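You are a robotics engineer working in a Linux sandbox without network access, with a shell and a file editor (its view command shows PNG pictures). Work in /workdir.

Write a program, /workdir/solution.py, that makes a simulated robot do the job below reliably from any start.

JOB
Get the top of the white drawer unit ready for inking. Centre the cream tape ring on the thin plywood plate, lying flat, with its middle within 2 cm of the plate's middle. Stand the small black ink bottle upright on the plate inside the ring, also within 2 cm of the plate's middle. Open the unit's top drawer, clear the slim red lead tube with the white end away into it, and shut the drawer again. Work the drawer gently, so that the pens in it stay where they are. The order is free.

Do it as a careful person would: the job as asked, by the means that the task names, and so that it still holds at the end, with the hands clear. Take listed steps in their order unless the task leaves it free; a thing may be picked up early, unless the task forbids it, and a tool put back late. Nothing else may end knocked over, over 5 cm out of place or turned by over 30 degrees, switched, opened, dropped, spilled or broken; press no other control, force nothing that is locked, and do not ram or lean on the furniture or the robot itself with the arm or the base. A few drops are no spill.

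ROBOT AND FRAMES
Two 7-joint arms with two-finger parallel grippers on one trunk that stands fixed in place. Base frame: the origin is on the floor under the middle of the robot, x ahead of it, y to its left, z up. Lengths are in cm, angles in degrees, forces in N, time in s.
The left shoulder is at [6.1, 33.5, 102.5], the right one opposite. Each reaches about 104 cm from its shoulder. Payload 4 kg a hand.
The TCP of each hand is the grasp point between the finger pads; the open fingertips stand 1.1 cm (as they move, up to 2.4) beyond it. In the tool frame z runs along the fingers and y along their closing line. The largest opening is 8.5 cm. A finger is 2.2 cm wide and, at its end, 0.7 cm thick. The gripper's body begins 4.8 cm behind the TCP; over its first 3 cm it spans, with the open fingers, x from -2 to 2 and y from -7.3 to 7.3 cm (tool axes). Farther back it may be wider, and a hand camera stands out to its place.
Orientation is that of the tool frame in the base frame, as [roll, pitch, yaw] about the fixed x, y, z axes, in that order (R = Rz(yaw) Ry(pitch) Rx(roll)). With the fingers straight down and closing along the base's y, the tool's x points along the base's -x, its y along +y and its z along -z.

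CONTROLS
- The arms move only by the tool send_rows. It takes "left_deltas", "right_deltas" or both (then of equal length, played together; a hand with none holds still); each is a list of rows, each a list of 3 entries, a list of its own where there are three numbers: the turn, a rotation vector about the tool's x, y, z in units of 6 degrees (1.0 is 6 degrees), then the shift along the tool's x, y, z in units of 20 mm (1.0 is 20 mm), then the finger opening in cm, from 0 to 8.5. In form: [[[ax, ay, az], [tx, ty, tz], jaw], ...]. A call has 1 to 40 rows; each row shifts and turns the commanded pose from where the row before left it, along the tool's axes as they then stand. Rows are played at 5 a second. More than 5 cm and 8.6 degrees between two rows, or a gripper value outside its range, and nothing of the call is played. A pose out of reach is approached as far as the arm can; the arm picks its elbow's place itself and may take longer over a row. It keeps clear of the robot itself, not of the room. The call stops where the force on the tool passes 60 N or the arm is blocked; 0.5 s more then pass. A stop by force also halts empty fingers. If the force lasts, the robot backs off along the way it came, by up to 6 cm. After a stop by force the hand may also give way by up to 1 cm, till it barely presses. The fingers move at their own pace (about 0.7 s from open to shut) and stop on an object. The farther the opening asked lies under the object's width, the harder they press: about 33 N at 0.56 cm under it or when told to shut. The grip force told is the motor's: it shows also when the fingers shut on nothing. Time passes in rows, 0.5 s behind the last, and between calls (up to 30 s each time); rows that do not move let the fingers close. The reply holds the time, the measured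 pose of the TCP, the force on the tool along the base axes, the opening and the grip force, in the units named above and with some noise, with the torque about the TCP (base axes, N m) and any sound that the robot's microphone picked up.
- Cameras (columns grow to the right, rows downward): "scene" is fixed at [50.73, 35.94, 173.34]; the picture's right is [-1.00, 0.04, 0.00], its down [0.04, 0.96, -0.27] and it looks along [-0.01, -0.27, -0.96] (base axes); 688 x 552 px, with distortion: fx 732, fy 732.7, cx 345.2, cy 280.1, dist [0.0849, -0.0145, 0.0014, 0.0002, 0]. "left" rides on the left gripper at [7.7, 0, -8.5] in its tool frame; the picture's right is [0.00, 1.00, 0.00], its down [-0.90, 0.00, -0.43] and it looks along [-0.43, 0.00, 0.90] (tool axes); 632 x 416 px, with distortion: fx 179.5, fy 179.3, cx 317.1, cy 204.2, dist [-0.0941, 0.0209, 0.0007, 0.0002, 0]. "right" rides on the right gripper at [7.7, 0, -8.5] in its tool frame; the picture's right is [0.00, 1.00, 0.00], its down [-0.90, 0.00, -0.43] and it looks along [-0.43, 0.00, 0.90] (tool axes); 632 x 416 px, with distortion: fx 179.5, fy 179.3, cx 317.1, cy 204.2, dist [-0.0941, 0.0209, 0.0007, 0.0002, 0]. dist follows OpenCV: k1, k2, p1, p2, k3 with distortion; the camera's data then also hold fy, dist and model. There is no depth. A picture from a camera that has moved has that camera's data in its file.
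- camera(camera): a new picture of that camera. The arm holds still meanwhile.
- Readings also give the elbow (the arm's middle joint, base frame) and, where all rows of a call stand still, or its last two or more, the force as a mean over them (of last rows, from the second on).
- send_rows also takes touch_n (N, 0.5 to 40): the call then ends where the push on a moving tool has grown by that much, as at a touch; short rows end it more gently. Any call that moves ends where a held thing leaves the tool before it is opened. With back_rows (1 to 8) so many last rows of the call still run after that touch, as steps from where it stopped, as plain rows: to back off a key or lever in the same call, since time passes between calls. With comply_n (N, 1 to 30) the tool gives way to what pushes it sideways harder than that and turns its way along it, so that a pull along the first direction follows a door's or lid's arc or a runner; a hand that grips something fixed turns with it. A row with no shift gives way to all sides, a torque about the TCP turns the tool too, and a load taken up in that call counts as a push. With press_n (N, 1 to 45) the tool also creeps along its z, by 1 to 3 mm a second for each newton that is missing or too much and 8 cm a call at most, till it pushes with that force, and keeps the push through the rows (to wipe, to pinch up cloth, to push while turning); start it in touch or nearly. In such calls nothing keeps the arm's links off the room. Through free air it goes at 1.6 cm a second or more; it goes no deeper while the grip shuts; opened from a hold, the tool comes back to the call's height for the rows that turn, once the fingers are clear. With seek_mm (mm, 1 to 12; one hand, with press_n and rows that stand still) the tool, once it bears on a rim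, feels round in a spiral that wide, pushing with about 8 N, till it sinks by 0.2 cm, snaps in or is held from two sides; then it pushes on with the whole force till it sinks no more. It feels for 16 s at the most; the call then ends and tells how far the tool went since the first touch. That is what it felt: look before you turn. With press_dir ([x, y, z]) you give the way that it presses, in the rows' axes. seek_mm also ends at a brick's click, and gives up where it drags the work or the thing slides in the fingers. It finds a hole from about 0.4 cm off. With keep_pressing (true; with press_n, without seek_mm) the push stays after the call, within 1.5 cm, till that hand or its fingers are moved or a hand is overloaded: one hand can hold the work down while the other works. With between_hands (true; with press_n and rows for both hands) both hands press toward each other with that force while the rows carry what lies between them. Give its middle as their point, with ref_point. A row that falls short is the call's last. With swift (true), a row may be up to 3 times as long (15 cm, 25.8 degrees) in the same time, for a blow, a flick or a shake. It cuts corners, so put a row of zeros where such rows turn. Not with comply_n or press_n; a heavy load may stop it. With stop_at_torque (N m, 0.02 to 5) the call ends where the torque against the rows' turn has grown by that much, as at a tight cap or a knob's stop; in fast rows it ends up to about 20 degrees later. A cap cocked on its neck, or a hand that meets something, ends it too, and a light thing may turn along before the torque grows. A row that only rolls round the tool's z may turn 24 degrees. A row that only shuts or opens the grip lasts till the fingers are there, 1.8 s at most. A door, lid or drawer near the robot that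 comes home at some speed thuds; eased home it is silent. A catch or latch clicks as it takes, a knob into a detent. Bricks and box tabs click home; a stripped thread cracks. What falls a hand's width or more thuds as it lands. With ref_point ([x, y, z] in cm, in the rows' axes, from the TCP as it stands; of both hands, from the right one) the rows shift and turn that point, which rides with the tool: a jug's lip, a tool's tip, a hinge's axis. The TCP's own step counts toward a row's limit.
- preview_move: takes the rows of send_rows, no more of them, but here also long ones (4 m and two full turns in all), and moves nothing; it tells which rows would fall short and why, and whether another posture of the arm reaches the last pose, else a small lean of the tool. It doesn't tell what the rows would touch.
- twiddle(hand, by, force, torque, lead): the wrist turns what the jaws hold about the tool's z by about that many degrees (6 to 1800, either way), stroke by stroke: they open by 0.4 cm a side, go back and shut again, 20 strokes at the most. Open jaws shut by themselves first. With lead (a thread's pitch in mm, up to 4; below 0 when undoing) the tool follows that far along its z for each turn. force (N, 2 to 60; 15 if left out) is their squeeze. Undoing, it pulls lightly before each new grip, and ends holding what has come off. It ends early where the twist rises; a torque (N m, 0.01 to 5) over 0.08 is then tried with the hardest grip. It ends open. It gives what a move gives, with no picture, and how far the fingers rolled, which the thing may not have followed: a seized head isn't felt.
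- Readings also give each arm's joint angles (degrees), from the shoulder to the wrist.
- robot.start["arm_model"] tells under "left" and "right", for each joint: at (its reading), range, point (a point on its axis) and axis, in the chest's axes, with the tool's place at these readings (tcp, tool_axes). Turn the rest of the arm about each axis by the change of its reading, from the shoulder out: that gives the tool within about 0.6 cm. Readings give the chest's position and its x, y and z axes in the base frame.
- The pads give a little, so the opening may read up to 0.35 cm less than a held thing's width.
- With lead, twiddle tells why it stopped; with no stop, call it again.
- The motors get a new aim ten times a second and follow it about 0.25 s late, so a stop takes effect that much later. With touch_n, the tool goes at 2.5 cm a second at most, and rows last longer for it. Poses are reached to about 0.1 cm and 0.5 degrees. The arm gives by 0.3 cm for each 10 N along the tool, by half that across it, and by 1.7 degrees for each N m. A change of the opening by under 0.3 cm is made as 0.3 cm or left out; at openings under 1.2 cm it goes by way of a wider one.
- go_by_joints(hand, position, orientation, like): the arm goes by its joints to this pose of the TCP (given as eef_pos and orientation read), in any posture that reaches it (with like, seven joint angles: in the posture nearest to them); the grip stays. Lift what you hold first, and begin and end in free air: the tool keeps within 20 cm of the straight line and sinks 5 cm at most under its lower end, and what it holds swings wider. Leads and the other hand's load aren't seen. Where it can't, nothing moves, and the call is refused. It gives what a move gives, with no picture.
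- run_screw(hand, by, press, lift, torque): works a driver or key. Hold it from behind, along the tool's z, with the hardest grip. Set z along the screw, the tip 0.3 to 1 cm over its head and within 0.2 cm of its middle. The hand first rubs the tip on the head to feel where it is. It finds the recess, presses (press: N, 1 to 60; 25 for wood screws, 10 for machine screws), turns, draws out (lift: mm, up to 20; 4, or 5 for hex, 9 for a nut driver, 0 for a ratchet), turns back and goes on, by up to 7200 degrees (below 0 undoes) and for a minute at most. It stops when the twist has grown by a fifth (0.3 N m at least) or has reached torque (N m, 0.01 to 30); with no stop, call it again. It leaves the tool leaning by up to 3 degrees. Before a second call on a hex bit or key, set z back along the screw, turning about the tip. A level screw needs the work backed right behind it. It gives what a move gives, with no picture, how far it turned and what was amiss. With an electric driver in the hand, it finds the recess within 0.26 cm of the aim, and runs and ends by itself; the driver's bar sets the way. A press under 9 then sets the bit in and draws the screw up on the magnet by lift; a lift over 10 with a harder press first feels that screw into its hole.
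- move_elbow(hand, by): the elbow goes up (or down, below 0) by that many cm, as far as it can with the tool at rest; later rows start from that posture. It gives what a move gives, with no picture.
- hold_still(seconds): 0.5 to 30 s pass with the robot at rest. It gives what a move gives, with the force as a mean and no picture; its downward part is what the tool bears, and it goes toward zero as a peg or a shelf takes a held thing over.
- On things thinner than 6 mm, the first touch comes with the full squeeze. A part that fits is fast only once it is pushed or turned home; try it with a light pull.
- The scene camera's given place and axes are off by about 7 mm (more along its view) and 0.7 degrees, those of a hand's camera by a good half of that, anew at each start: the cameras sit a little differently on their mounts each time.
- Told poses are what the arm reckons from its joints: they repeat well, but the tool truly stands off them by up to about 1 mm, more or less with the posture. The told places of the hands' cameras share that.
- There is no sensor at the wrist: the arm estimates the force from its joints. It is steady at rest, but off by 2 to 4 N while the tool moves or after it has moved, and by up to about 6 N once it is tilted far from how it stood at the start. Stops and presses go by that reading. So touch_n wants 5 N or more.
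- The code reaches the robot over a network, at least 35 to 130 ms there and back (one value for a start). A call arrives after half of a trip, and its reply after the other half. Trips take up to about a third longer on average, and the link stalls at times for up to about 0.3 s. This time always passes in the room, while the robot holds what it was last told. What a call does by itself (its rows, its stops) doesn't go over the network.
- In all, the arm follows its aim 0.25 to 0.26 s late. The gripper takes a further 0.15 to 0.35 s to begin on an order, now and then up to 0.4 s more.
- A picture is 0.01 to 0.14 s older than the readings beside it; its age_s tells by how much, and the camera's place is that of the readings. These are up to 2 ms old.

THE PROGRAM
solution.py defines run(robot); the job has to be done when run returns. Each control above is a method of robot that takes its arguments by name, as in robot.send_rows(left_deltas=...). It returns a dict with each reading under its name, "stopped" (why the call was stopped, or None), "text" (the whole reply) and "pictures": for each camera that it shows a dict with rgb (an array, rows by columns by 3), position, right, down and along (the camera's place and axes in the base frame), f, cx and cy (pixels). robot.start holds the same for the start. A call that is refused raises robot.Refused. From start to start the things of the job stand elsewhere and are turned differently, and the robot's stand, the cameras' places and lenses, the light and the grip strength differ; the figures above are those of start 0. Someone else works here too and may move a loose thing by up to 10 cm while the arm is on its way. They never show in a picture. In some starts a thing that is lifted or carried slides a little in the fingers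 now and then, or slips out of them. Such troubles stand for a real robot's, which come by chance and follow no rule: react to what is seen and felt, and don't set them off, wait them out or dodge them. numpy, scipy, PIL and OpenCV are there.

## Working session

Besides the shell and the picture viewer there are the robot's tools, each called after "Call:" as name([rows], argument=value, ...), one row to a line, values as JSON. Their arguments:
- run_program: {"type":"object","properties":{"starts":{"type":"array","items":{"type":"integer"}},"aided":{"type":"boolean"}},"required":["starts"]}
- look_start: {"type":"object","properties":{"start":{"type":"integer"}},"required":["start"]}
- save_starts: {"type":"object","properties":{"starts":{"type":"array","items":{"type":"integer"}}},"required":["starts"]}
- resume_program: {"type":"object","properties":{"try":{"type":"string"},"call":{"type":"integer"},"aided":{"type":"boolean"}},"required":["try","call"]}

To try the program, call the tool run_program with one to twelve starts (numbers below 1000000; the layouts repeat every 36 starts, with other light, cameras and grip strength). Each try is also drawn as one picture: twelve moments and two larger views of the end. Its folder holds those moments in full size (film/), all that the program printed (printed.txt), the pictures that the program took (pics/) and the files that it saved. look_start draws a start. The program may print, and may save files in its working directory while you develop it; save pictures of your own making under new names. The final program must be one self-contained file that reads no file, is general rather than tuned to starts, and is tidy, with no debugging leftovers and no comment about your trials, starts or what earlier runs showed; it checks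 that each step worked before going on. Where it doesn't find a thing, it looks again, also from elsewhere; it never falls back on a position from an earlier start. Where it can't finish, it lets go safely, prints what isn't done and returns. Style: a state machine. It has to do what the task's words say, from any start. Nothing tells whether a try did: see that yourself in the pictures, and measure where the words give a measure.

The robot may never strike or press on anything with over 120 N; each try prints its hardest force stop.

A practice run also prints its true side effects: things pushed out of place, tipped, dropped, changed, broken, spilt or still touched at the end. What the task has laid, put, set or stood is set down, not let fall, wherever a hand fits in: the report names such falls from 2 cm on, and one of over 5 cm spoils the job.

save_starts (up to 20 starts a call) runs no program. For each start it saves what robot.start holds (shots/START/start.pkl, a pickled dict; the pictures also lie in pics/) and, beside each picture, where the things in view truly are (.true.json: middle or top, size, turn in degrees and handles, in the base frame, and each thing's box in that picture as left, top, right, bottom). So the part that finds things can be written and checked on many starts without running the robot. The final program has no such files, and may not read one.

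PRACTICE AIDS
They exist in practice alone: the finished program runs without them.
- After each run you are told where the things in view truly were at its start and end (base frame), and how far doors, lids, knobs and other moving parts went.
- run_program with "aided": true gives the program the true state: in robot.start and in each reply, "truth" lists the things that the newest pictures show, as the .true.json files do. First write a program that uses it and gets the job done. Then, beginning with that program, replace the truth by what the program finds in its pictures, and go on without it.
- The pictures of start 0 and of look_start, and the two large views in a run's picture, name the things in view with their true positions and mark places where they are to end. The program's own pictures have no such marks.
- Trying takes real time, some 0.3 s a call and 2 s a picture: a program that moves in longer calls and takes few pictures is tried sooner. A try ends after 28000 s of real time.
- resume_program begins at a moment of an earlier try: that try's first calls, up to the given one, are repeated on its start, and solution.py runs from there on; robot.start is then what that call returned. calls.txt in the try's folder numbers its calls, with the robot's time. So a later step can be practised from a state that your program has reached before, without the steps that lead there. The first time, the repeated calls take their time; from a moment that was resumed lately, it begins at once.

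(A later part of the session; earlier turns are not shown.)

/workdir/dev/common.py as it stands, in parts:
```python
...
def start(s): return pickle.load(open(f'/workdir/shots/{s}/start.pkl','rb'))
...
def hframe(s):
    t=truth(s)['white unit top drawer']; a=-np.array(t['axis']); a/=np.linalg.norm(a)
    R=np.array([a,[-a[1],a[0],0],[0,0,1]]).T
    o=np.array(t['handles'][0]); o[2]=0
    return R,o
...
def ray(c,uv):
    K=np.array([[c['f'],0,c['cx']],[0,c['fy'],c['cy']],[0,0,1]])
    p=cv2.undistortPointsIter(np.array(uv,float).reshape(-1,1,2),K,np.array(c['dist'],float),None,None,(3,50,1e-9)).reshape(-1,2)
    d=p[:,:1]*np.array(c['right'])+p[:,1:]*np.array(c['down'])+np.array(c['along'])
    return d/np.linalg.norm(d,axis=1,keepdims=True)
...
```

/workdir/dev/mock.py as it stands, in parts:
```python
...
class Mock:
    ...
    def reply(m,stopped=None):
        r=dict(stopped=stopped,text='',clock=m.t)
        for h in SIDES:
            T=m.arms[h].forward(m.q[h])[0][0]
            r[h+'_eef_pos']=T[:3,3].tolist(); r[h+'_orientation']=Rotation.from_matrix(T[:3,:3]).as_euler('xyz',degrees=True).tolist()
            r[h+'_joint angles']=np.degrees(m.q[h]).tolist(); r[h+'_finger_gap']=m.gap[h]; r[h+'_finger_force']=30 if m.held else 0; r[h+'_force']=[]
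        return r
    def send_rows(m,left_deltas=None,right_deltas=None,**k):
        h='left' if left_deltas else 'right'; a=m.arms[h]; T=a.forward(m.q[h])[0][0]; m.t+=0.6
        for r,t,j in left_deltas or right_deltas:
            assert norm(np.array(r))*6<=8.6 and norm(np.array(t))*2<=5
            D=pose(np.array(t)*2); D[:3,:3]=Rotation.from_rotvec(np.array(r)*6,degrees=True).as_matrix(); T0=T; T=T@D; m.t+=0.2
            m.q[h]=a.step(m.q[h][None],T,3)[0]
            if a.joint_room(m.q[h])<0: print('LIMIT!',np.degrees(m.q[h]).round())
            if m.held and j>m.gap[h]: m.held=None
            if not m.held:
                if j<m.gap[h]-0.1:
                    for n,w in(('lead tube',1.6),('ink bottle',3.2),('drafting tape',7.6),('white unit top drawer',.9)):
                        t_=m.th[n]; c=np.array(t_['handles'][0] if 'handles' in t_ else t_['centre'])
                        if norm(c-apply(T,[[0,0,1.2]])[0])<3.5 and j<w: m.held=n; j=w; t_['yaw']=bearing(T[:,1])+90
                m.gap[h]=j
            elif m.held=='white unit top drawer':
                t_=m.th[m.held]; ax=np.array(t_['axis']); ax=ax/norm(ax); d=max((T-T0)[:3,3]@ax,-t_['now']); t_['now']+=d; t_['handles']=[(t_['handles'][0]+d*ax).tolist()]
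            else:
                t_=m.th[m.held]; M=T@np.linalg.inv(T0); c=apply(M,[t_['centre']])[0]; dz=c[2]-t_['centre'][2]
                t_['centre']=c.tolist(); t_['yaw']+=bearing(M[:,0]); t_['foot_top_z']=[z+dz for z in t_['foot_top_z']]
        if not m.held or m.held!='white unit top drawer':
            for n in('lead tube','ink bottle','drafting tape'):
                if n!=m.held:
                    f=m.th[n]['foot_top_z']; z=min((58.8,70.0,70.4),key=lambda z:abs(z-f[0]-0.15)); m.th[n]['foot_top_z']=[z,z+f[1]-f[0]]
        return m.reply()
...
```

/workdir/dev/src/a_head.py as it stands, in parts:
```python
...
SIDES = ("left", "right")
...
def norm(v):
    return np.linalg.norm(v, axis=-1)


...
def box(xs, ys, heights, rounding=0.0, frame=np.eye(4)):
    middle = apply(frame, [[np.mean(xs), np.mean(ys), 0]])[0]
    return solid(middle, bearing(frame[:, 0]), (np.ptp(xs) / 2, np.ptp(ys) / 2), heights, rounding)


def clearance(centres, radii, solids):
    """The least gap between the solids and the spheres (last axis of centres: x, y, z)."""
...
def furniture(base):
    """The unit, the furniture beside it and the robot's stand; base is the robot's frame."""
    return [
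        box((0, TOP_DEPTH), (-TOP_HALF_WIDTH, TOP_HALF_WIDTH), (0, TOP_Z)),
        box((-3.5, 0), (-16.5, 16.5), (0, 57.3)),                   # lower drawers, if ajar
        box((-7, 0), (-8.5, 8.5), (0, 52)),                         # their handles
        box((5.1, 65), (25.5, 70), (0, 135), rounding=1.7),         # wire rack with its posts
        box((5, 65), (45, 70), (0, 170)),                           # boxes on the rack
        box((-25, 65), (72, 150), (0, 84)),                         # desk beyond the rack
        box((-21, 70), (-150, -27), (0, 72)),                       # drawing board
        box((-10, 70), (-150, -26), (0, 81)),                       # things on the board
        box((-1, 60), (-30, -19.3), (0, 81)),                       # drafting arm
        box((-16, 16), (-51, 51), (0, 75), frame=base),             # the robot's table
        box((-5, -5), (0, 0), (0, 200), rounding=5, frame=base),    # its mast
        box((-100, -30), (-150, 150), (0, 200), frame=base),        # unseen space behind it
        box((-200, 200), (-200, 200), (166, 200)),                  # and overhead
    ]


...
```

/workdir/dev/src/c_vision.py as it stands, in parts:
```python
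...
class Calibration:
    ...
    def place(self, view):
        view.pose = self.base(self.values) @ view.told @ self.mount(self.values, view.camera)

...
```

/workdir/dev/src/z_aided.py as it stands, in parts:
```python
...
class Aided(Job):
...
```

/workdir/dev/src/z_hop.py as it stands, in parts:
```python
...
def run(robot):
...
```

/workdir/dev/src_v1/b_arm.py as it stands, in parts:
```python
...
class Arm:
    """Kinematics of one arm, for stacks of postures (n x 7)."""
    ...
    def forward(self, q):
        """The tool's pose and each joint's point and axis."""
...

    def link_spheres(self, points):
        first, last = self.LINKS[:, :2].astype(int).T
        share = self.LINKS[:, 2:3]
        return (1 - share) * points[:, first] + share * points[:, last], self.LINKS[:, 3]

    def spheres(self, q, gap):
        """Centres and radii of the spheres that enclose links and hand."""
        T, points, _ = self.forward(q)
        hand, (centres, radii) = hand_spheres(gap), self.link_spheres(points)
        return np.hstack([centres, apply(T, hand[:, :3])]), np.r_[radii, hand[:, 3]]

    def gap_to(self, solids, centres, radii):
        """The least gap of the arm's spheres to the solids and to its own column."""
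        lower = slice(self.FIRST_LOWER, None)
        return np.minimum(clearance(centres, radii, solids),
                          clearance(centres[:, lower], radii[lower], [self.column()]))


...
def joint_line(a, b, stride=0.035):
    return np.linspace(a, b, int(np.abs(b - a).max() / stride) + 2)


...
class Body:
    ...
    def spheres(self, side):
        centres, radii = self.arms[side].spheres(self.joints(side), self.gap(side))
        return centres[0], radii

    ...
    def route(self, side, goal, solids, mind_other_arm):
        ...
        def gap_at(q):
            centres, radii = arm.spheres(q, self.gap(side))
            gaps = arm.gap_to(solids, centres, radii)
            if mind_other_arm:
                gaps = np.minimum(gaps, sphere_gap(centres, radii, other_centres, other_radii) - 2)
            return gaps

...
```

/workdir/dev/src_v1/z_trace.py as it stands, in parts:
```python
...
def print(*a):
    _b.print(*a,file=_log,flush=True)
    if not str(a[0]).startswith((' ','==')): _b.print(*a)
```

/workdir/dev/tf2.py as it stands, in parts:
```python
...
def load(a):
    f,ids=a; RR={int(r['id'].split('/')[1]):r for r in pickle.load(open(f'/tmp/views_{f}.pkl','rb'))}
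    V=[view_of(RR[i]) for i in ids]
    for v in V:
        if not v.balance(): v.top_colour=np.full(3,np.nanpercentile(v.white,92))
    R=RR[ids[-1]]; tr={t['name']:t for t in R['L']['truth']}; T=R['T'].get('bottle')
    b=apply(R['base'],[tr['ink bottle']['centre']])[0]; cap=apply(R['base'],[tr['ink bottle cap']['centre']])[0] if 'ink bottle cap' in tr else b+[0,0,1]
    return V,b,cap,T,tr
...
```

View /workdir/runs/015_start9/film.png

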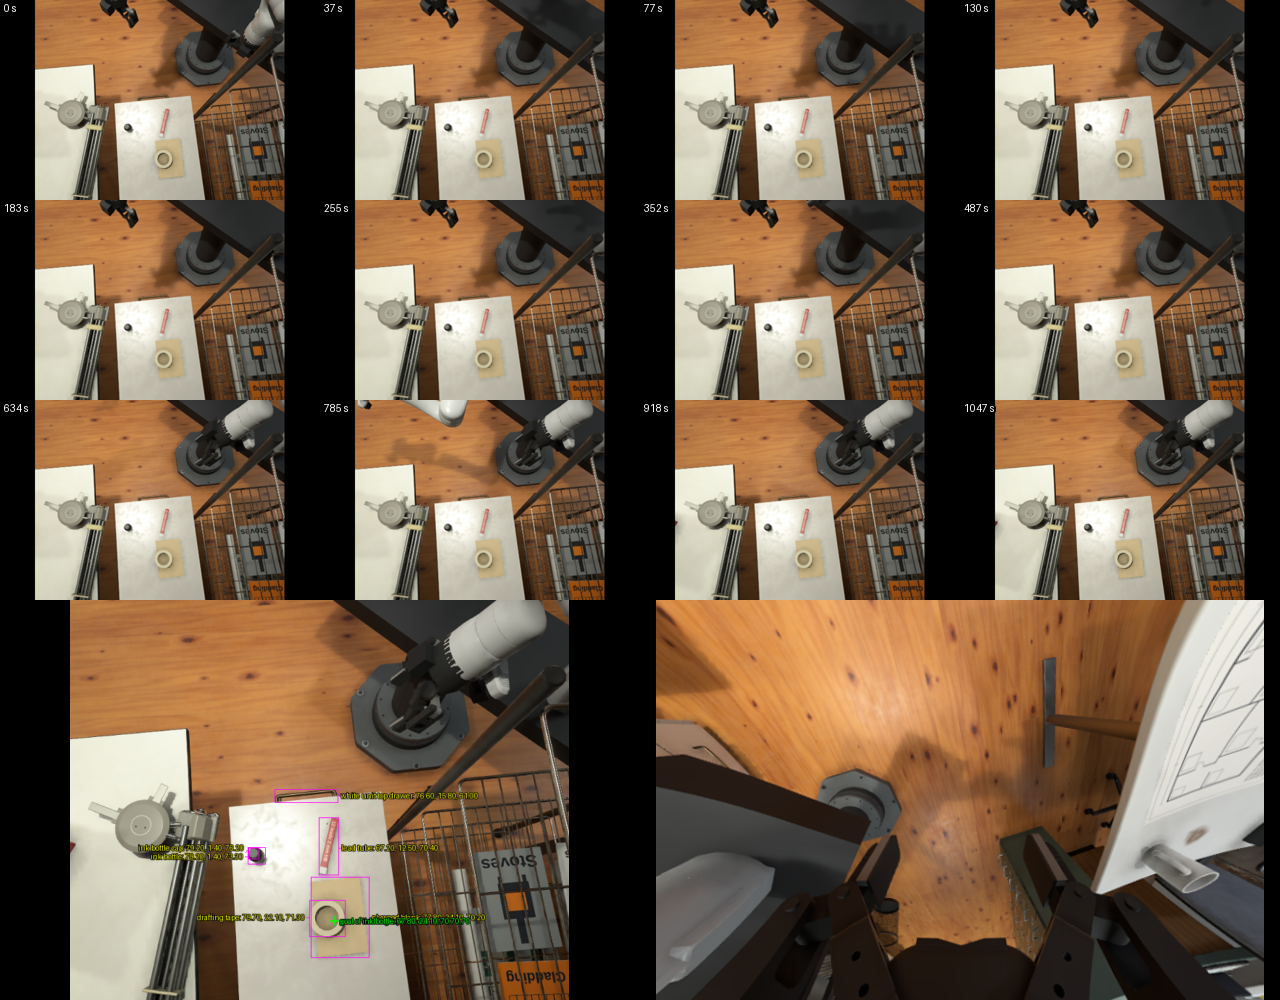

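```bash
cd /workdir; ls runs/015_start9/film runs/015_start9/pics runs/014*/film; ls runs; cat runs/015_start9/film/*.json 2>/dev/null | head -30
```

```text
runs/014_start22/film:
00_0s.png
01_8s.png
02_8s.png
03_17s.png
04_23s.png
05_23s.png
06_36s.png
07_36s.png
08_42s.png
09_48s.png
10_48s.png
11_50s.png

runs/015_start9/film:
00_0s.png
01_37s.png
02_77s.png
03_130s.png
04_183s.png
05_255s.png
06_352s.png
07_487s.png
08_634s.png
09_785s.png
10_918s.png
11_1047s.png

runs/015_start9/pics:
000_left.json
000_left.png
000_right.json
000_right.png
000_scene.json
000_scene.png
003_start3
004_start3
005_start3
006_start0
006_start3
007_start0
007_start3
008_start1
008_start10
008_start13
008_start14
008_start16
008_start17
008_start2
008_start22
008_start27
008_start29
008_start31
008_start4
009_start41
009_start43
010_start37
010_start41
010_start42
010_start43
010_start45
010_start47
010_start48
010_start53
010_start55
010_start56
010_start60
010_start66
011_start0
011_start1
011_start12
011_start20
011_start5
011_start9
012_start0
012_start14
012_start20
012_start22
012_start3
012_start9
013_start0
013_start14
013_start20
013_start22
013_start3
013_start9
014_start22
015_start9
```

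```bash
cd /workdir/dev; python3 - <<'E'
import cv2,numpy as np
from common import *
S=[10,17,5,9,1,2]
ims=[cv2.imread(f'/workdir/shots/{s}/pics/000_right.png') for s in S]
print([i.shape for i in ims])
ims=[cv2.resize(i,(632,416)) for i in ims]
cv2.imwrite('m.png',np.vstack([np.hstack(ims[i:i+2]) for i in (0,2,4)]))
for s in S:
    R,o=hframe(s); c=start(s)['pictures']['right']; print(s,(R.T@(c['position']-o)).round(0),(R.T@c['along']).round(2),(R.T@c['right']).round(2))
E
```

```text
[(416, 632, 3), (416, 632, 3), (416, 632, 3), (416, 632, 3), (416, 632, 3), (416, 632, 3)]
10 [-11. -23. 102.] [ 0.43 -0.   -0.9 ] [-0.  1. -0.]
17 [ -7. -27. 102.] [ 0.43 -0.   -0.9 ] [-0.  1. -0.]
5 [-19. -17. 108.] [ 0.43 -0.   -0.9 ] [ 0.  1. -0.]
9 [-27.  -2. 108.] [ 0.3 -0.3 -0.9] [0.71 0.71 0.  ]
1 [-39.   4. 109.] [-0.   -0.43 -0.9 ] [ 1.  0. -0.]
2 [-20.  -1. 108.] [ 0.3 -0.3 -0.9] [0.71 0.71 0.  ]
```

View /workdir/dev/m.png

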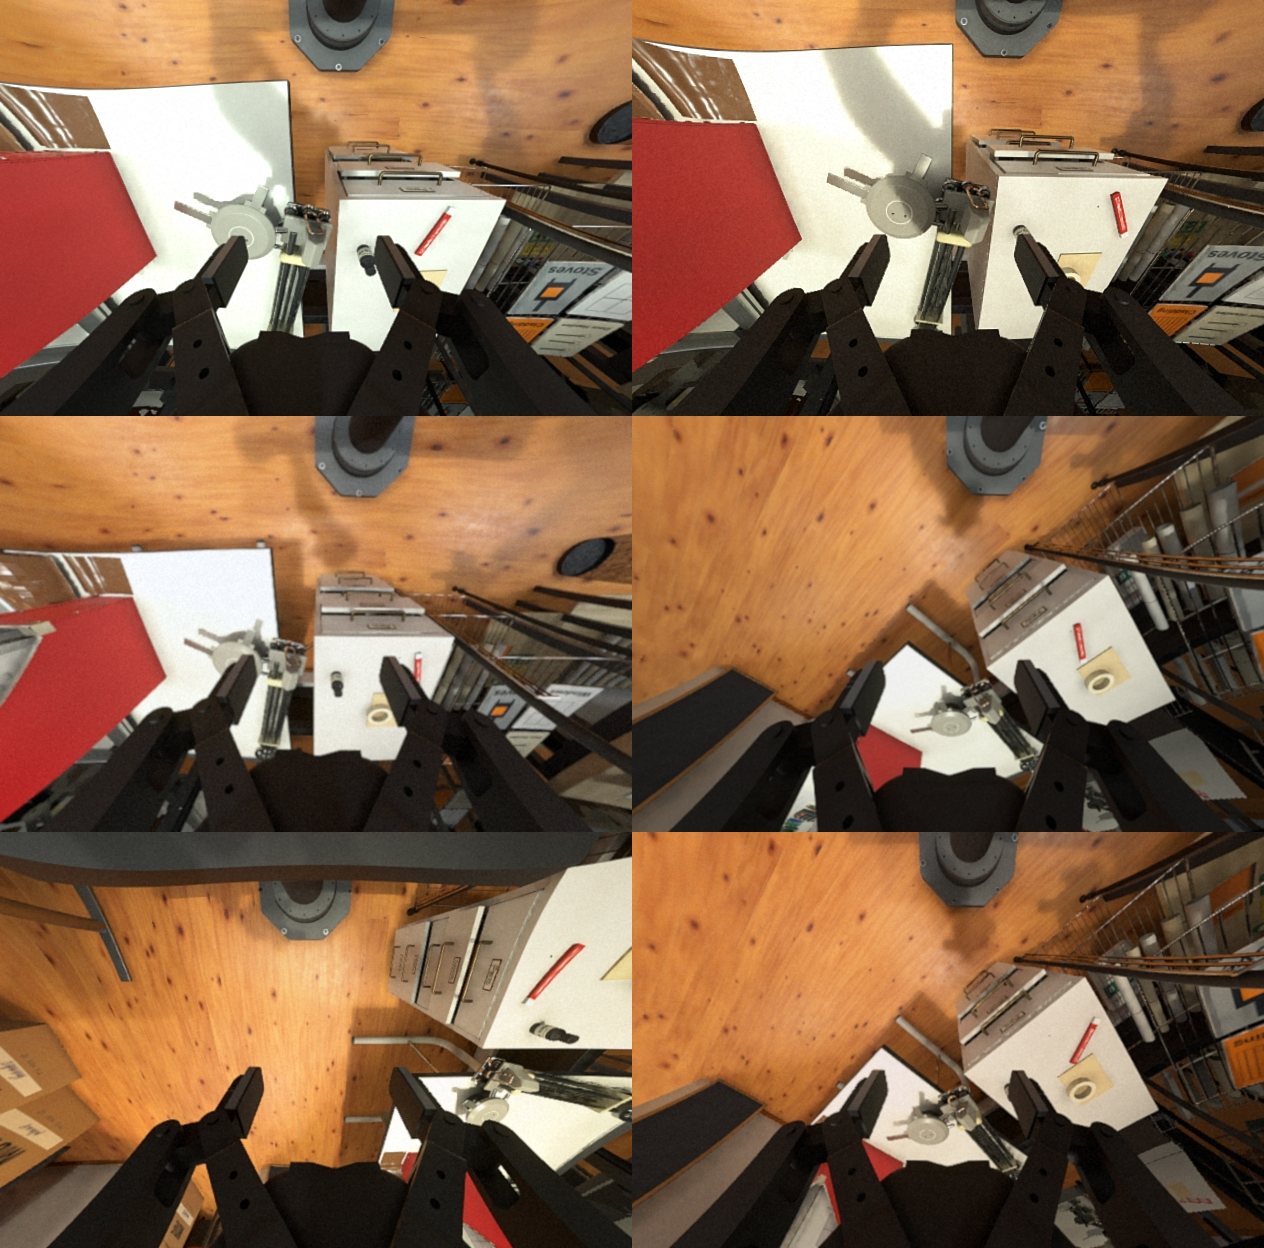

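```bash
cd /workdir/dev; python3 - <<'E'
import cv2,numpy as np
from common import *
def floor(s,uv,z=0):
    R,o=hframe(s); c=start(s)['pictures']['right']; d=ray(c,[uv])[0]; p=np.array(c['position']); P=p+d*(z-p[2])/d[2]
    return (R.T@(P-o)-[3.3,0,0]).round(0)
print('foot',floor(1,(125,147)),floor(1,(85,55)))
print('cartons',floor(1,(100,290)),floor(1,(80,240)),floor(1,(165,340)))
print('dark',floor(9,(140,290)),floor(2,(135,275)))
print('bin',floor(5,(585,140)))
E
cat > env.py <<'E'
import sys,pickle,mock,numpy as np,io,contextlib
from mock import *
def one(s):
    m=Mock(s); pts={'left':[],'right':[]}
    og=m.go_by_joints
    J=Aided(m)
    def go(hand,position,orientation,like):
        a=J.body.arms[hand]; q=joint_line(m.q[hand],np.radians(like),0.15); c,r=a.spheres(q,8.5); pts[hand].append(np.c_[c.reshape(-1,3),np.tile(r,len(c))])
        return og(hand,position,orientation,like)
    m.go_by_joints=go
    with contextlib.redirect_stdout(io.StringIO()): J.run()
    return {k:np.vstack(v) for k,v in pts.items() if v},J.body.base
if __name__=='__main__':
    from multiprocessing import Pool
    with Pool(2) as p: R=p.map(one,range(36))
    pickle.dump(R,open('/tmp/env.pkl','wb'))
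    for s,(P,B) in enumerate(R):
        A=np.vstack(list(P.values()))
        print(s,B[:2,3].round(),'x>%.0f'%(A[:,0]-A[:,3]).min(),'y %.0f..%.0f'%((A[:,1]-A[:,3]).min(),(A[:,1]+A[:,3]).max()),'z<%.0f'%(A[:,2]+A[:,3]).max(), 'file gap %.0f'%clearance(A[:,:3],A[:,3],[box((-11,15),(-72,-61),(0,106))]))
E
time python3 env.py
```

```text
foot [-165.   -8.    0.] [-163.   37.    0.]
cartons [-262. -145.    0.] [-243.  -82.    0.] [-232. -235.    0.]
dark [ -50. -227.    0.] [ -54. -207.    0.]
bin [-15. 149.   0.]
0 [-40.  33.] x>-88 y -42..61 z<153 file gap 23
1 [-50.  33.] x>-92 y -36..36 z<153 file gap 26
2 [-50.  38.] x>-83 y -40..78 z<153 file gap 41
3 [-45.  33.] x>-96 y -45..60 z<153 file gap 35
4 [-45.  33.] x>-73 y -26..52 z<160 file gap 39
5 [-65.   3.] x>-63 y -44..19 z<148 file gap 32
6 [-50.  28.] x>-78 y -40..48 z<153 file gap 33
7 [-45.  33.] x>-67 y -40..71 z<155 file gap 32
8 [-50.  33.] x>-83 y -38..59 z<153 file gap 36
9 [-45.  43.] x>-87 y -35..30 z<147 file gap 33
10 [-60. -12.] x>-88 y -68..55 z<161 file gap 1
11 [-45.  33.] x>-78 y -39..62 z<153 file gap 33
12 [-45.  38.] x>-82 y -40..63 z<153 file gap 30
13 [-50.  33.] x>-83 y -39..62 z<153 file gap 35
14 [-45.  33.] x>-73 y -26..53 z<160 file gap 39
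15 [-45.  33.] x>-75 y -46..13 z<144 file gap 19
16 [-50.  33.] x>-83 y -38..66 z<153 file gap 36
17 [-60.  -2.] x>-63 y -55..48 z<160 file gap 12
18 [-45.  33.] x>-78 y -39..63 z<153 file gap 33
19 [-40.  38.] x>-80 y -40..17 z<147 file gap 29
20 [-40.  33.] x>-72 y -54..14 z<145 file gap 7
21 [-45.  33.] x>-96 y -45..59 z<153 file gap 35
22 [-50.  28.] x>-83 y -44..100 z<164 file gap 31
23 [-45.  33.] x>-75 y -45..71 z<154 file gap 33
24 [-45.  33.] x>-73 y -40..71 z<155 file gap 23
25 [-40.  33.] x>-72 y -45..14 z<144 file gap 23
26 [-45.  38.] x>-82 y -40..17 z<147 file gap 28
27 [-45.  33.] x>-78 y -36..65 z<153 file gap 35
28 [-40.  38.] x>-80 y -40..80 z<153 file gap 31
29 [-50.  33.] x>-83 y -39..63 z<153 file gap 35
30 [-60.   8.] x>-62 y -49..55 z<160 file gap 15
31 [-45.  28.] x>-73 y -40..48 z<153 file gap 31
32 [-45.  33.] x>-87 y -40..59 z<153 file gap 32
33 [-50.  38.] x>-83 y -40..65 z<153 file gap 41
34 [-45.  33.] x>-80 y -45..15 z<146 file gap 33
35 [-45.  33.] x>-69 y -44..71 z<155 file gap 32
real	1m18.641s
user	2m16.105s
sys	0m1.723s
```

```bash
cd /workdir/dev; python3 - <<'E'
import re
p='src/a_head.py'; s=open(p).read()
s=s.replace("""        box((-10, 70), (-150, -26), (0, 81)),                       # things on the board
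""","""        box((-10, 70), (-150, -26), (0, 81)),                       # things on the board
        box((-14, 70), (-150, -56), (0, 170)),                      # files and lamp on it
""")
s=s.replace("""        box((-16, 16), (-51, 51), (0, 75), frame=base),             # the robot's table
""","""        box((-200, -102), (-200, 200), (0, 200)),                   # furniture across the aisle
        box((-16, 16), (-51, 51), (0, 75), frame=base),             # the robot's table
""")
open(p,'w').write(s)
E
time python3 env.py | awk '{printf "%s | ", $0} NR%2==0{print ""}'
```

```text
0 [-40.  33.] x>-88 y -42..61 z<153 file gap 23 | 1 [-50.  33.] x>-97 y -36..36 z<153 file gap 26 | 
2 [-50.  38.] x>-89 y -40..78 z<153 file gap 41 | 3 [-45.  33.] x>-96 y -45..60 z<153 file gap 35 | 
4 [-45.  33.] x>-73 y -30..52 z<160 file gap 37 | 5 [-65.   3.] x>-63 y -44..19 z<148 file gap 32 | 
6 [-50.  28.] x>-78 y -40..48 z<153 file gap 33 | 7 [-45.  33.] x>-67 y -40..71 z<155 file gap 32 | 
8 [-50.  33.] x>-90 y -40..59 z<153 file gap 34 | 9 [-45.  43.] x>-87 y -35..30 z<147 file gap 33 | 
10 [-60. -12.] x>-88 y -68..55 z<163 file gap 10 | 11 [-45.  33.] x>-78 y -39..62 z<153 file gap 33 | 
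12 [-45.  38.] x>-84 y -40..63 z<153 file gap 30 | 13 [-50.  33.] x>-83 y -39..62 z<153 file gap 35 | 
14 [-45.  33.] x>-73 y -31..53 z<160 file gap 36 | 15 [-45.  33.] x>-75 y -46..13 z<144 file gap 19 | 
16 [-50.  33.] x>-83 y -38..66 z<153 file gap 36 | 17 [-60.  -2.] x>-63 y -55..48 z<160 file gap 12 | 
18 [-45.  33.] x>-78 y -39..63 z<153 file gap 33 | 19 [-40.  38.] x>-80 y -40..17 z<147 file gap 29 | 
20 [-40.  33.] x>-72 y -45..14 z<145 file gap 23 | 21 [-45.  33.] x>-96 y -45..59 z<153 file gap 35 | 
22 [-50.  28.] x>-78 y -40..100 z<164 file gap 33 | 23 [-45.  33.] x>-75 y -45..71 z<154 file gap 33 | 
24 [-45.  33.] x>-73 y -40..71 z<155 file gap 23 | 25 [-40.  33.] x>-72 y -45..14 z<144 file gap 23 | 
26 [-45.  38.] x>-82 y -40..17 z<147 file gap 28 | 27 [-45.  33.] x>-78 y -36..65 z<153 file gap 35 | 
28 [-40.  38.] x>-80 y -40..80 z<153 file gap 31 | 29 [-50.  33.] x>-83 y -39..63 z<153 file gap 35 | 
30 [-60.   8.] x>-62 y -49..55 z<160 file gap 15 | 31 [-45.  28.] x>-73 y -40..48 z<153 file gap 31 | 
32 [-45.  33.] x>-78 y -40..59 z<153 file gap 32 | 33 [-50.  38.] x>-90 y -40..65 z<153 file gap 41 | 
34 [-45.  33.] x>-80 y -45..15 z<146 file gap 33 | 35 [-45.  33.] x>-69 y -44..71 z<155 file gap 32 | 
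real	1m22.133s
user	2m25.608s
sys	0m2.070s
```

```bash
cd /workdir/dev; time python3 mock.py 0 | cut -c1-330
```

```text
0 t201 cpu3 hops32 r[30,55] r[60,18] OPEN:r[62,90,-30] STOW:r[30,33] STOW:l[0,0,0,0,[-10.2,-6.5],180,F] SHUT:l[36,-90,0] <SHUT_DRAWER: the drawer does not come home where it should> l[0,55] l[-90,5] CENT:l[0,12,F] STAN:l[0,12,F] l[0,55] l[-90,5] <The job is done.>
1 t194 cpu4 hops23 r[0,55] l[90,18] OPEN:l[62,90,0] STOW:l[0,33] STOW:l[0,0,0,0,[-10.2,-6.5],180,F] SHUT:l[62,-90,0] <SHUT_DRAWER: the drawer does not come home where it should> l[0,55] l[90,18] CENT:l[0,0,F] STAN:l[0,0,F] l[15,55] l[90,18] <The job is done.>
2 t202 cpu4 hops28 r[0,55] r[-30,18] OPEN:r[62,90,-15] STOW:r[15,33] STOW:l[180,0,0,0,[-10.2,-6.5],180,F] SHUT:l[54,-90,0] <SHUT_DRAWER: the drawer does not come home where it should> l[0,55] l[-75,5] CENT:l[15,12,F] STAN:l[15,12,F] l[0,55] l[-75,5] <The job is done.>
3 t203 cpu3 hops25 r[15,55] r[45,18] OPEN:r[62,-90,30] STOW:r[30,33] STOW:l[0,0,0,0,[-10.2,-6.5],180,F] SHUT:l[36,-90,0] <SHUT_DRAWER: the drawer does not come home where it should> l[0,55] l[-90,5] CENT:l[0,12,F] STAN:l[0,12,F] l[0,55] l[-90,5] <The job is done.>
4 t206 cpu3 hops20 l[0,55] l[-90,5] OPEN:l[46,90,-15] STOW:l[0,33] STOW:l[0,0,0,0,[-10.2,-6.5],180,F] SHUT:l[36,-90,0] <SHUT_DRAWER: the drawer does not come home where it should> l[0,55] l[-90,5] CENT:l[0,12,F] STAN:l[0,12,F] l[0,55] l[-90,5] <The job is done.>
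5 t186 cpu3 hops31 r[0,55] r[75,18] OPEN:r[36,-90,0] STOW:r[0,33] STOW:r[180,22,0,0,[-8.7,-6.5],0,F] SHUT:r[36,-90,-15] <SHUT_DRAWER: the drawer does not come home where it should> r[0,55] r[75,18] CENT:r[0,42,F] STAN:r[-30,53,F] r[0,55] r[75,18] <The job is done.>
6 t200 cpu3 hops22 r[0,55] l[-90,5] OPEN:l[54,-90,15] STOW:l[0,33] STOW:l[180,12,0,0,[-10.2,-6.5],0,F] SHUT:l[54,90,-15] <SHUT_DRAWER: the drawer does not come home where it should> l[0,55] l[-90,5] CENT:l[0,0,F] STAN:l[0,0,F] l[15,55] l[-90,5] <The job is done.>
7 t171 cpu3 hops19 r[0,45] r[45,18] OPEN:r[62,90,-30] STOW:r[30,33] STOW:r[180,12,0,0,[-10.2,-6.5],0,F] SHUT:r[62,90,-30] <SHUT_DRAWER: the drawer does not come home where it should> r[15,55] r[45,18] CENT:r[0,42,F] STAN:r[0,42,F] r[0,45] r[45,18] <The job is done.>
8 t195 cpu3 hops25 r[0,55] l[-90,5] OPEN:l[46,90,-15] STOW:l[0,33] STOW:l[0,0,0,0,[-11.7,-6.5],0,F] SHUT:l[46,90,0] <SHUT_DRAWER: the drawer does not come home where it should> l[0,55] l[-90,5] CENT:l[0,12,F] STAN:l[0,12,F] l[0,55] l[-90,5] <The job is done.>
9 t172 cpu3 hops21 r[0,55] r[-30,18] OPEN:r[62,90,-15] STOW:r[15,33] STOW:r[0,12,0,0,[-10.2,-6.5],0,F] SHUT:r[62,90,-15] <SHUT_DRAWER: the drawer does not come home where it should> r[15,55] r[30,18] CENT:r[0,42,F] STAN:r[0,42,F] r[15,55] r[30,18] <The job is done.>
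10 t239 cpu15 hops47 r[0,55] r[75,18] OPEN:r[36,-90,0] STOW:r[0,33] STOW:l[0,0,0,0,[-11.7,-6.5],0,F] SHUT:l[36,-90,15] <SHUT_DRAWER: the drawer does not come home where it should> l[15,55] r[75,18] CENT:r[0,48,F] STAN:l[0,24,F] l[15,55] r[75,18] <The job is done.>
11 t204 cpu3 hops23 r[15,55] l[-90,5] OPEN:l[46,90,-15] STOW:l[0,33] STOW:l[180,0,0,0,[-10.2,-6.5],180,F] SHUT:l[36,-90,0] <SHUT_DRAWER: the drawer does not come home where it should> l[0,55] l[-90,5] CENT:l[0,12,F] STAN:l[0,12,F] l[0,55] l[-90,5] <The job is done.>
12 t202 cpu5 hops28 r[15,55] r[45,18] OPEN:r[62,90,-30] STOW:r[30,33] STOW:l[180,0,0,0,[-10.2,-6.5],180,F] SHUT:l[46,-90,0] <SHUT_DRAWER: the drawer does not come home where it should> l[0,55] l[-90,5] CENT:l[0,12,F] STAN:l[0,12,F] l[0,55] l[-90,5] <The job is done.>
13 t193 cpu4 hops25 r[0,55] l[-90,5] OPEN:l[54,90,-15] STOW:l[15,33] STOW:l[0,0,0,0,[-11.7,-6.5],0,F] SHUT:l[46,90,-15] <SHUT_DRAWER: the drawer does not come home where it should> l[0,55] l[-90,5] CENT:l[0,12,F] STAN:l[0,12,F] l[15,55] l[-90,5] <The job is done.>
14 t186 cpu3 hops20 l[0,55] l[-90,5] OPEN:l[46,90,-15] STOW:l[0,33] STOW:l[180,12,2,0,[-10.2,-6.5],0,F] SHUT:l[46,90,0] <SHUT_DRAWER: the drawer does not come home where it should> l[0,55] l[-90,5] CENT:l[0,12,F] STAN:l[0,12,F] l[0,55] l[-90,5] <The job is done.>
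15 t183 cpu4 hops34 r[15,55] r[45,18] OPEN:r[62,-90,30] STOW:r[30,33] STOW:r[180,12,0,0,[-10.2,-6.5],0,F] SHUT:r[62,90,-30] <SHUT_DRAWER: the drawer does not come home where it should> r[15,55] r[45,18] CENT:r[0,42,F] STAN:r[0,42,F] r[15,55] r[45,18] <The job is done.>
16 t207 cpu3 hops24 r[0,55] l[-90,5] OPEN:l[46,90,-15] STOW:l[0,33] STOW:l[0,0,0,0,[-10.2,-6.5],180,F] SHUT:l[46,-90,0] <SHUT_DRAWER: the drawer does not come home where it should> l[0,55] l[-90,5] CENT:l[0,12,F] STAN:l[0,12,F] l[0,55] l[-90,5] <The job is done.>
17 t199 cpu3 hops19 r[0,55] r[75,18] OPEN:r[36,-90,0] STOW:r[0,33] STOW:r[0,12,0,0,[-10.2,-6.5],0,F] SHUT:r[36,-90,0] <SHUT_DRAWER: the drawer does not come home where it should> r[0,55] r[75,18] CENT:r[0,42,F] STAN:r[-30,48,F] r[0,55] r[75,18] <The job is done.>
18 t188 cpu3 hops27 r[15,55] l[-90,5] OPEN:l[46,90,-15] STOW:l[0,33] STOW:l[180,12,0,0,[-10.2,-6.5],0,F] SHUT:l[46,90,0] <SHUT_DRAWER: the drawer does not come home where it should> l[0,55] l[-90,5] CENT:l[0,12,F] STAN:l[0,12,F] l[0,55] l[-90,5] <The job is done.>
19 t164 cpu2 hops20 r[15,55] r[45,18] OPEN:r[62,90,-30] STOW:r[30,33] STOW:r[0,12,0,0,[-10.2,-6.5],0,F] SHUT:r[62,90,-30] <SHUT_DRAWER: the drawer does not come home where it should> r[15,55] r[45,18] CENT:r[0,34,F] STAN:r[0,34,F] r[15,55] r[45,18] <The job is done.>
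20 t200 cpu5 hops34 r[30,55] r[60,18] OPEN:r[62,90,-30] STOW:r[30,33] STOW:r[0,0,0,0,[-10.2,-6.5],180,F] SHUT:r[62,-90,30] <SHUT_DRAWER: the drawer does not come home where it should> r[15,55] r[60,18] CENT:r[30,34,F] STAN:r[0,34,F] r[15,55] r[60,18] <The job is done.>
21 t206 cpu3 hops31 r[15,55] r[45,18] OPEN:r[62,-90,30] STOW:r[30,33] STOW:l[180,0,0,0,[-10.2,-6.5],180,F] SHUT:l[36,-90,0] <SHUT_DRAWER: the drawer does not come home where it should> l[0,55] l[-90,5] CENT:l[0,12,F] STAN:l[0,12,F] l[0,55] l[-90,5] <The job is done.>
22 t222 cpu8 hops29 r[0,55] l[-90,5] OPEN:l[54,-90,15] STOW:l[15,33] STOW:l[180,0,0,0,[-11.7,-6.5],0,F] SHUT:l[36,90,-15] <SHUT_DRAWER: the drawer does not come home where it should> l[0,55] l[-90,5] CENT:l[0,12,F] STAN:l[0,12,F] l[15,55] l[-90,5] <The job is done.>
23 t187 cpu4 hops35 r[15,55] r[45,18] OPEN:r[62,-90,30] STOW:r[30,33] STOW:r[0,12,0,0,[-10.2,-6.5],0,F] SHUT:r[62,90,-30] <SHUT_DRAWER: the drawer does not come home where it should> r[15,55] r[45,18] CENT:r[0,42,F] STAN:r[0,42,F] r[15,55] l[-90,5] <The job is done.>
24 t186 cpu5 hops28 r[0,45] r[45,18] OPEN:r[62,90,-30] STOW:r[30,33] STOW:r[0,12,0,0,[-10.2,-6.5],0,F] SHUT:r[62,90,-30] <SHUT_DRAWER: the drawer does not come home where it should> r[15,55] r[45,18] CENT:r[0,42,F] STAN:r[0,42,F] r[0,45] l[-90,5] <The job is done.>
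25 t201 cpu5 hops34 r[30,55] r[60,18] OPEN:r[62,90,-30] STOW:r[30,33] STOW:r[0,0,0,0,[-10.2,-6.5],180,F] SHUT:r[62,-90,30] <SHUT_DRAWER: the drawer does not come home where it should> r[15,55] r[60,18] CENT:r[30,34,F] STAN:r[0,34,F] r[15,55] r[60,18] <The job is done.>
26 t176 cpu3 hops28 r[15,55] r[45,18] OPEN:r[62,90,-30] STOW:r[30,33] STOW:r[180,12,0,0,[-10.2,-6.5],0,F] SHUT:r[62,90,-30] <SHUT_DRAWER: the drawer does not come home where it should> r[15,55] r[45,18] CENT:r[15,42,F] STAN:r[0,42,F] r[0,45] r[45,18] <The job is done.>
27 t190 cpu3 hops24 r[0,45] l[-90,5] OPEN:l[46,90,-15] STOW:l[0,33] STOW:l[0,12,0,0,[-10.2,-6.5],0,F] SHUT:l[36,90,0] <SHUT_DRAWER: the drawer does not come home where it should> l[0,55] l[-90,5] CENT:l[0,12,F] STAN:l[0,12,F] l[0,55] l[-90,5] <The job is done.>
28 t186 cpu3 hops23 r[15,55] r[45,18] OPEN:r[62,90,-30] STOW:r[30,33] STOW:r[0,0,0,0,[-10.2,-6.5],180,F] SHUT:r[62,-90,30] <SHUT_DRAWER: the drawer does not come home where it should> r[15,55] r[45,18] CENT:r[0,34,F] STAN:r[0,34,F] r[15,55] r[45,18] <The job is done.>
29 t191 cpu3 hops24 r[0,55] l[-90,5] OPEN:l[54,90,-15] STOW:l[15,33] STOW:l[180,0,0,0,[-11.7,-6.5],0,F] SHUT:l[46,90,-15] <SHUT_DRAWER: the drawer does not come home where it should> l[0,55] l[-90,5] CENT:l[0,12,F] STAN:l[0,12,F] l[15,55] l[-90,5] <The job is done.>
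30 t212 cpu3 hops25 r[0,45] r[75,18] OPEN:r[36,90,15] STOW:r[-15,33] STOW:r[0,12,0,0,[-10.2,-6.5],0,F] SHUT:r[36,-90,-15] <SHUT_DRAWER: the drawer does not come home where it should> r[-15,55] r[75,18] CENT:r[0,34,F] STAN:r[-15,34,F] r[-15,55] r[75,18] <The job is done.>
31 t190 cpu2 hops22 r[0,45] l[90,5] OPEN:l[46,90,-15] STOW:l[0,33] STOW:l[0,12,0,0,[-10.2,-6.5],0,F] SHUT:l[36,90,0] <SHUT_DRAWER: the drawer does not come home where it should> l[0,55] l[-90,5] CENT:l[0,0,F] STAN:l[0,0,F] l[0,55] l[-90,5] <The job is done.>
32 t204 cpu6 hops23 r[0,45] r[45,18] OPEN:r[62,90,-30] STOW:r[30,33] STOW:l[0,0,0,0,[-10.2,-6.5],180,F] SHUT:l[36,-90,0] <SHUT_DRAWER: the drawer does not come home where it should> l[0,55] l[-90,5] CENT:l[0,12,F] STAN:l[0,12,F] l[0,55] l[-90,5] <The job is done.>
33 t196 cpu3 hops28 r[0,55] r[-30,18] OPEN:r[62,90,-15] STOW:r[15,33] STOW:l[180,0,0,0,[-10.2,-6.5],180,F] SHUT:l[54,-90,0] <SHUT_DRAWER: the drawer does not come home where it should> l[0,55] l[-75,5] CENT:l[15,12,F] STAN:l[15,12,F] l[0,55] l[-75,5] <The job is done.>
34 t181 cpu3 hops29 r[15,55] r[45,18] OPEN:r[62,-90,30] STOW:r[30,33] STOW:r[0,12,0,0,[-10.2,-6.5],0,F] SHUT:r[62,90,-30] <SHUT_DRAWER: the drawer does not come home where it should> r[15,55] r[45,18] CENT:r[0,42,F] STAN:r[0,42,F] r[15,55] r[45,18] <The job is done.>
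35 t168 cpu2 hops17 r[0,45] r[45,18] OPEN:r[62,90,-30] STOW:r[30,33] STOW:r[180,12,0,0,[-10.2,-6.5],0,F] SHUT:r[62,90,-30] <SHUT_DRAWER: the drawer does not come home where it should> r[15,55] r[45,18] CENT:r[0,42,F] STAN:r[0,42,F] r[0,45] r[45,18] <The job is done.>
real	1m10.719s
user	2m15.051s
sys	0m3.238s
```

```bash
cd /workdir/dev; cat > sw.py <<'E'
import sys,pickle,mock,numpy as np,io,contextlib
from mock import *
def swivel(arm,q):
    _,P,_=arm.forward(q); S,E,W=P[:,1],P[:,3],P[:,5]
    line=(W-S)/norm(W-S)[:,None]; up=np.array([0,0,1])-line*line[:,2:]; out=(E-S)-line*((E-S)*line).sum(1,keepdims=True)
    return np.degrees(np.arccos(np.clip((up*out).sum(1)/norm(up)/norm(out),-1,1)))
def one(s):
    m=Mock(s); L=[]
    og=m.go_by_joints
    J=Aided(m)
    def go(hand,position,orientation,like):
        a=J.body.arms[hand]; L.append((hand,m.q[hand].copy(),np.radians(like),swivel(a,np.radians(like))[0]))
        return og(hand,position,orientation,like)
    m.go_by_joints=go
    with contextlib.redirect_stdout(io.StringIO()): J.run()
    return L
if __name__=='__main__':
    H=pickle.load(open('../runs/015_start9/hops.pkl','rb')); st=common.start(9); arms={h:Arm(h,st) for h in SIDES}
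    D=np.array([(swivel(arms[h],g)[0],np.degrees(abs(g[1])),np.degrees(abs(g[5])),np.degrees(abs(g[3])),bool(why) or np.abs(g-q).max()>0.25) for h,a,g,q,why,o in H])
    for lo in range(0,180,20):
        k=(D[:,0]>=lo)&(D[:,0]<lo+20); print('swivel',lo,k.sum(),D[k,4].sum())
    for h,a,g,q,why,o in H:
        if why or np.abs(g-q).max()>0.25:
            sw=swivel(arms[h],g)[0]
            if sw<100: print(h,'sw %.0f'%sw,np.degrees(a).round(),np.degrees(g).round(),np.degrees(q).round(),(why or '')[:50])
    from multiprocessing import Pool
    with Pool(2) as p: R=p.map(one,range(36))
    for s,L in enumerate(R): print(s,len(L),[int(x[3]) for x in L if x[3]>50],'j2',[int(np.degrees(x[2][1])) for x in L if abs(x[2][1])<0.1])
E
python3 - <<'E'
p='/workdir/dev/mock.py'; s=open(p).read()
s=s.replace("""t_['now']+=d; t_['handles']=[(t_['handles'][0]+d*ax).tolist()]""","""t_['now']+=d; t_['handles']=[(t_['handles'][0]+d*ax).tolist()]
                if t_['now']<1e-9 and k.get('touch_n'): return m.reply('touch')""")
open(p,'w').write(s)
E
time python3 sw.py
```

```text
swivel 0 252 5.0
swivel 20 103 1.0
swivel 40 36 2.0
swivel 60 17 3.0
swivel 80 20 3.0
swivel 100 11 6.0
swivel 120 1 1.0
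swivel 140 0 0.0
swivel 160 0 0.0
left sw 0 [ -39.  -16.  -79.  110. -120.   41.  161.] [ -52.    1.  -89.  128. -151.   73.  141.] [ -39.  -16.  -79.  110. -120.   41.  161.] refused it found no way there; nothing moved
left sw 98 [-132.  -78.  -67.   44.  -72.    5.  -48.] [-138.  -77.  -74.   66.  -51.  -20.  -39.] [-140.  -58. -113.   66.  -46.  -41.   -6.] 
left sw 72 [-98. -75. -95. 100. -68. -38.  21.] [-116.  -60.  -91.   76.  -37.  -64.  -10.] [-119.  -48. -111.   77.  -27.  -72.    3.] 
left sw 6 [120.  14.  64. 125.  92.  -2. -91.] [ 127.   -6.   60.  118.  127.    0. -106.] [126.  -5.  59. 118.  98.  -0. -77.] 
left sw 42 [136.  11.  92.  86.  82.  69. -75.] [154.  28. 119. 118.  95.  70. -83.] [136.  11.  92.  86.  82.  69. -75.] refused it found no way there; nothing moved
left sw 10 [ 124.   17.  114.  116.   56. -110.  -72.] [ 155.  -10.  120.  137.   65. -109. -100.] [ 124.   17.  114.  116.   56. -110.  -72.] refused it found no way there; nothing moved
left sw 1 [  49.    3.   21.   84. -115.   72.  -95.] [ 64.  -1.  39.  85. -99.  99. -90.] [  45.   -1.   21.   84. -100.   99.  -90.] 
right sw 1 [ -33.   -1.    6.  104. -115.  -38. -117.] [ -50.    1.  -26.   88. -129.  -42.  -91.] [ -24.    1.   -0.   89. -130.  -42.  -91.] 
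right sw 30 [-105.  -15. -104.   92.   55.   52.  -36.] [-129.  -38. -130.  122.   72.   76.  -67.] [-105.  -15. -104.   92.   55.   52.  -36.] refused it found no way there; nothing moved
right sw 87 [-141.  -41. -101.   64.   44.  -36. -155.] [-140.  -71.  -80.   78.   21.  -61. -135.] [-140.  -60.  -98.   78.   28.  -56. -119.] 
right sw 69 [-142.  -23.  -83.  102.   87.  -13.  110.] [-154.  -40.  -49.  103.   53.  -41.  107.] [-142.  -30.  -53.  103.   47.  -29.  125.] 
right sw 72 [-17.  28. -71.  56. -31.  74. 105.] [ -10.   48. -105.   87.  -64.   80.  119.] [-17.  28. -71.  56. -31.  74. 105.] refused it found no way there; nothing moved
right sw 85 [ -70.    9. -153.   96.   54.   77.   95.] [ -79.   39. -143.   85.   67.   75.   85.] [-160.   16. -156.   85.  -11.   50.  141.] 
right sw 50 [-133.  -38. -129.   85.   46.  -28.   88.] [-137.  -49. -118.   52.   31.  -48.  105.] [-145.  -42. -145.   52.   41.  -42.  119.] 
0 30 [59, 71, 71] j2 [0, 1]
1 19 [] j2 [0]
2 29 [61, 59, 83, 71] j2 [0]
3 22 [60, 59, 71, 71] j2 [0]
4 21 [71, 50, 59, 71, 71] j2 [0]
5 26 [] j2 [0]
6 20 [71, 71, 89, 107, 71] j2 [0]
7 20 [] j2 [-1]
8 24 [71, 51, 58, 71, 71] j2 [0]
9 21 [64, 96, 82, 80, 61] j2 []
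10 28 [61, 50] j2 [0]
11 22 [71, 59, 71, 71] j2 [0, 0]
12 28 [60, 71, 83, 95, 58, 71] j2 [0]
13 23 [71, 63, 71, 83, 95, 71] j2 [0]
14 17 [71, 59, 71, 71] j2 [0]
15 33 [57, 61, 60, 60, 62, 60, 56, 56, 70, 85, 82, 82, 82, 82, 84] j2 []
16 22 [71, 59, 71, 71] j2 [0]
17 21 [96, 69, 68, 62, 60, 60, 84, 67, 65, 63, 61, 58, 61, 60, 61, 61, 96] j2 [0]
18 23 [71, 59, 71, 71] j2 [0]
19 19 [60, 58, 56, 55, 65, 73] j2 []
20 31 [] j2 []
21 31 [57, 61, 60, 59, 71, 71] j2 [0]
22 27 [61, 105, 141, 90, 71, 71, 107, 71] j2 [0, -1]
23 38 [57, 61, 60, 60, 69, 66, 58, 70, 84, 71] j2 [-2, 2]
24 29 [57, 71] j2 [0, 2]
25 33 [] j2 []
26 26 [60, 56, 55, 51, 73, 72] j2 []
27 22 [71, 59, 71, 71] j2 [0]
28 24 [60, 59, 59, 76, 83, 83, 58] j2 []
29 22 [71, 63, 71, 83, 95, 71] j2 [0]
30 26 [72, 52, 50, 60] j2 [0]
31 21 [59, 71, 59] j2 [0]
32 23 [59, 71, 71] j2 [0]
33 22 [61, 83, 71] j2 [0]
34 28 [60, 60, 52, 52, 62, 59, 55, 53, 52, 50, 70, 85, 81, 81, 84] j2 []
35 25 [59, 73, 71] j2 []
real	1m8.697s
user	2m2.681s
sys	0m2.805s
```

```bash
cd /workdir/dev; python3 - <<'E'
p='src/b_arm.py'; s=open(p).read()
s=s.replace('''    def link_spheres(self, points):
''','''    def swivel(self, q):
        """Degrees by which the elbow is swung away from its highest place."""
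        shoulder, elbow, wrist = np.moveaxis(self.forward(q)[1][:, 1::2], 1, 0)
        level, hinge = np.cross(wrist - shoulder, [0, 0, 1]), np.cross(wrist - shoulder, elbow - shoulder)
        return np.degrees(np.arctan2(norm(np.cross(level, hinge)), (level * hinge).sum(axis=1)))

    def link_spheres(self, points):
''')
s=s.replace('''            gaps = arm.gap_to(solids, centres, radii)
            if mind_other_arm:''','''            # The robot does not go by its joints to a posture with the elbow underneath.
            gaps = np.minimum(arm.gap_to(solids, centres, radii), (120 - arm.swivel(q)) / 10)
            if mind_other_arm:''')
open(p,'w').write(s)
E
time python3 sw.py | tail -36 | cut -c1-100 | paste - - ; python3 mock.py 0 | grep -v "^[0-9]* t[0-9]* cpu[0-9] hops[0-9]* [^<]*<The job is done.>$" | cut -c1-400
```

```text
0 30 [59, 71, 71] j2 [0, 1]	1 19 [] j2 [0]
2 29 [61, 59, 83, 71] j2 [0]	3 22 [60, 59, 71, 71] j2 [0]
4 21 [71, 50, 59, 71, 71] j2 [0]	5 26 [] j2 [0]
6 22 [71, 71, 89, 107, 107, 104, 71] j2 [0]	7 20 [] j2 [-1]
8 24 [71, 51, 58, 71, 71] j2 [0]	9 21 [64, 96, 82, 82, 61] j2 []
10 28 [61, 50] j2 [0]	11 22 [71, 59, 71, 71] j2 [0, 0]
12 28 [60, 71, 83, 95, 58, 71] j2 [0]	13 23 [71, 63, 71, 83, 95, 71] j2 [0]
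14 17 [71, 59, 71, 71] j2 [0]	15 33 [57, 61, 60, 60, 62, 60, 56, 56, 70, 85, 82, 82, 82, 82, 84] j2 []
16 22 [71, 59, 71, 71] j2 [0]	17 21 [96, 69, 68, 62, 60, 60, 84, 67, 65, 63, 61, 58, 61, 60, 61, 61, 96] j2 [0]
18 23 [71, 59, 71, 71] j2 [0]	19 19 [60, 58, 56, 55, 65, 73] j2 []
20 31 [] j2 []	21 31 [57, 61, 60, 59, 71, 71] j2 [0]
22 25 [82, 72, 71, 71, 104, 105, 107, 105, 104, 71] j2 [0, 3, -5]	23 38 [57, 61, 60, 60, 69, 66, 58, 70, 84, 71] j2 [-2, 2]
24 29 [57, 71] j2 [0, 2]	25 33 [] j2 []
26 26 [60, 56, 55, 51, 73, 72] j2 []	27 22 [71, 59, 71, 71] j2 [0]
28 24 [60, 59, 59, 76, 83, 83, 58] j2 []	29 22 [71, 63, 71, 83, 95, 71] j2 [0]
30 26 [72, 52, 50, 60] j2 [0]	31 21 [59, 71, 59] j2 [0]
32 23 [59, 71, 71] j2 [0]	33 22 [61, 83, 71] j2 [0]
34 28 [60, 60, 52, 52, 62, 59, 55, 53, 52, 50, 70, 85, 81, 81, 84] j2 []	35 25 [59, 73, 71] j2 []
22 t194 cpu12 hops26 r[0,55] l[-90,5] OPEN:l[54,-90,15] STOW:l[15,33] STOW:l[180,0,0,0,[-11.7,-6.5],0,F] SHUT:l[36,90,-15] CENT:l[15,12,F] STAN:l[0,12,F] l[15,55] l[-90,5] <The job is done.>
real	1m10.107s
user	2m6.319s
sys	0m2.464s
```

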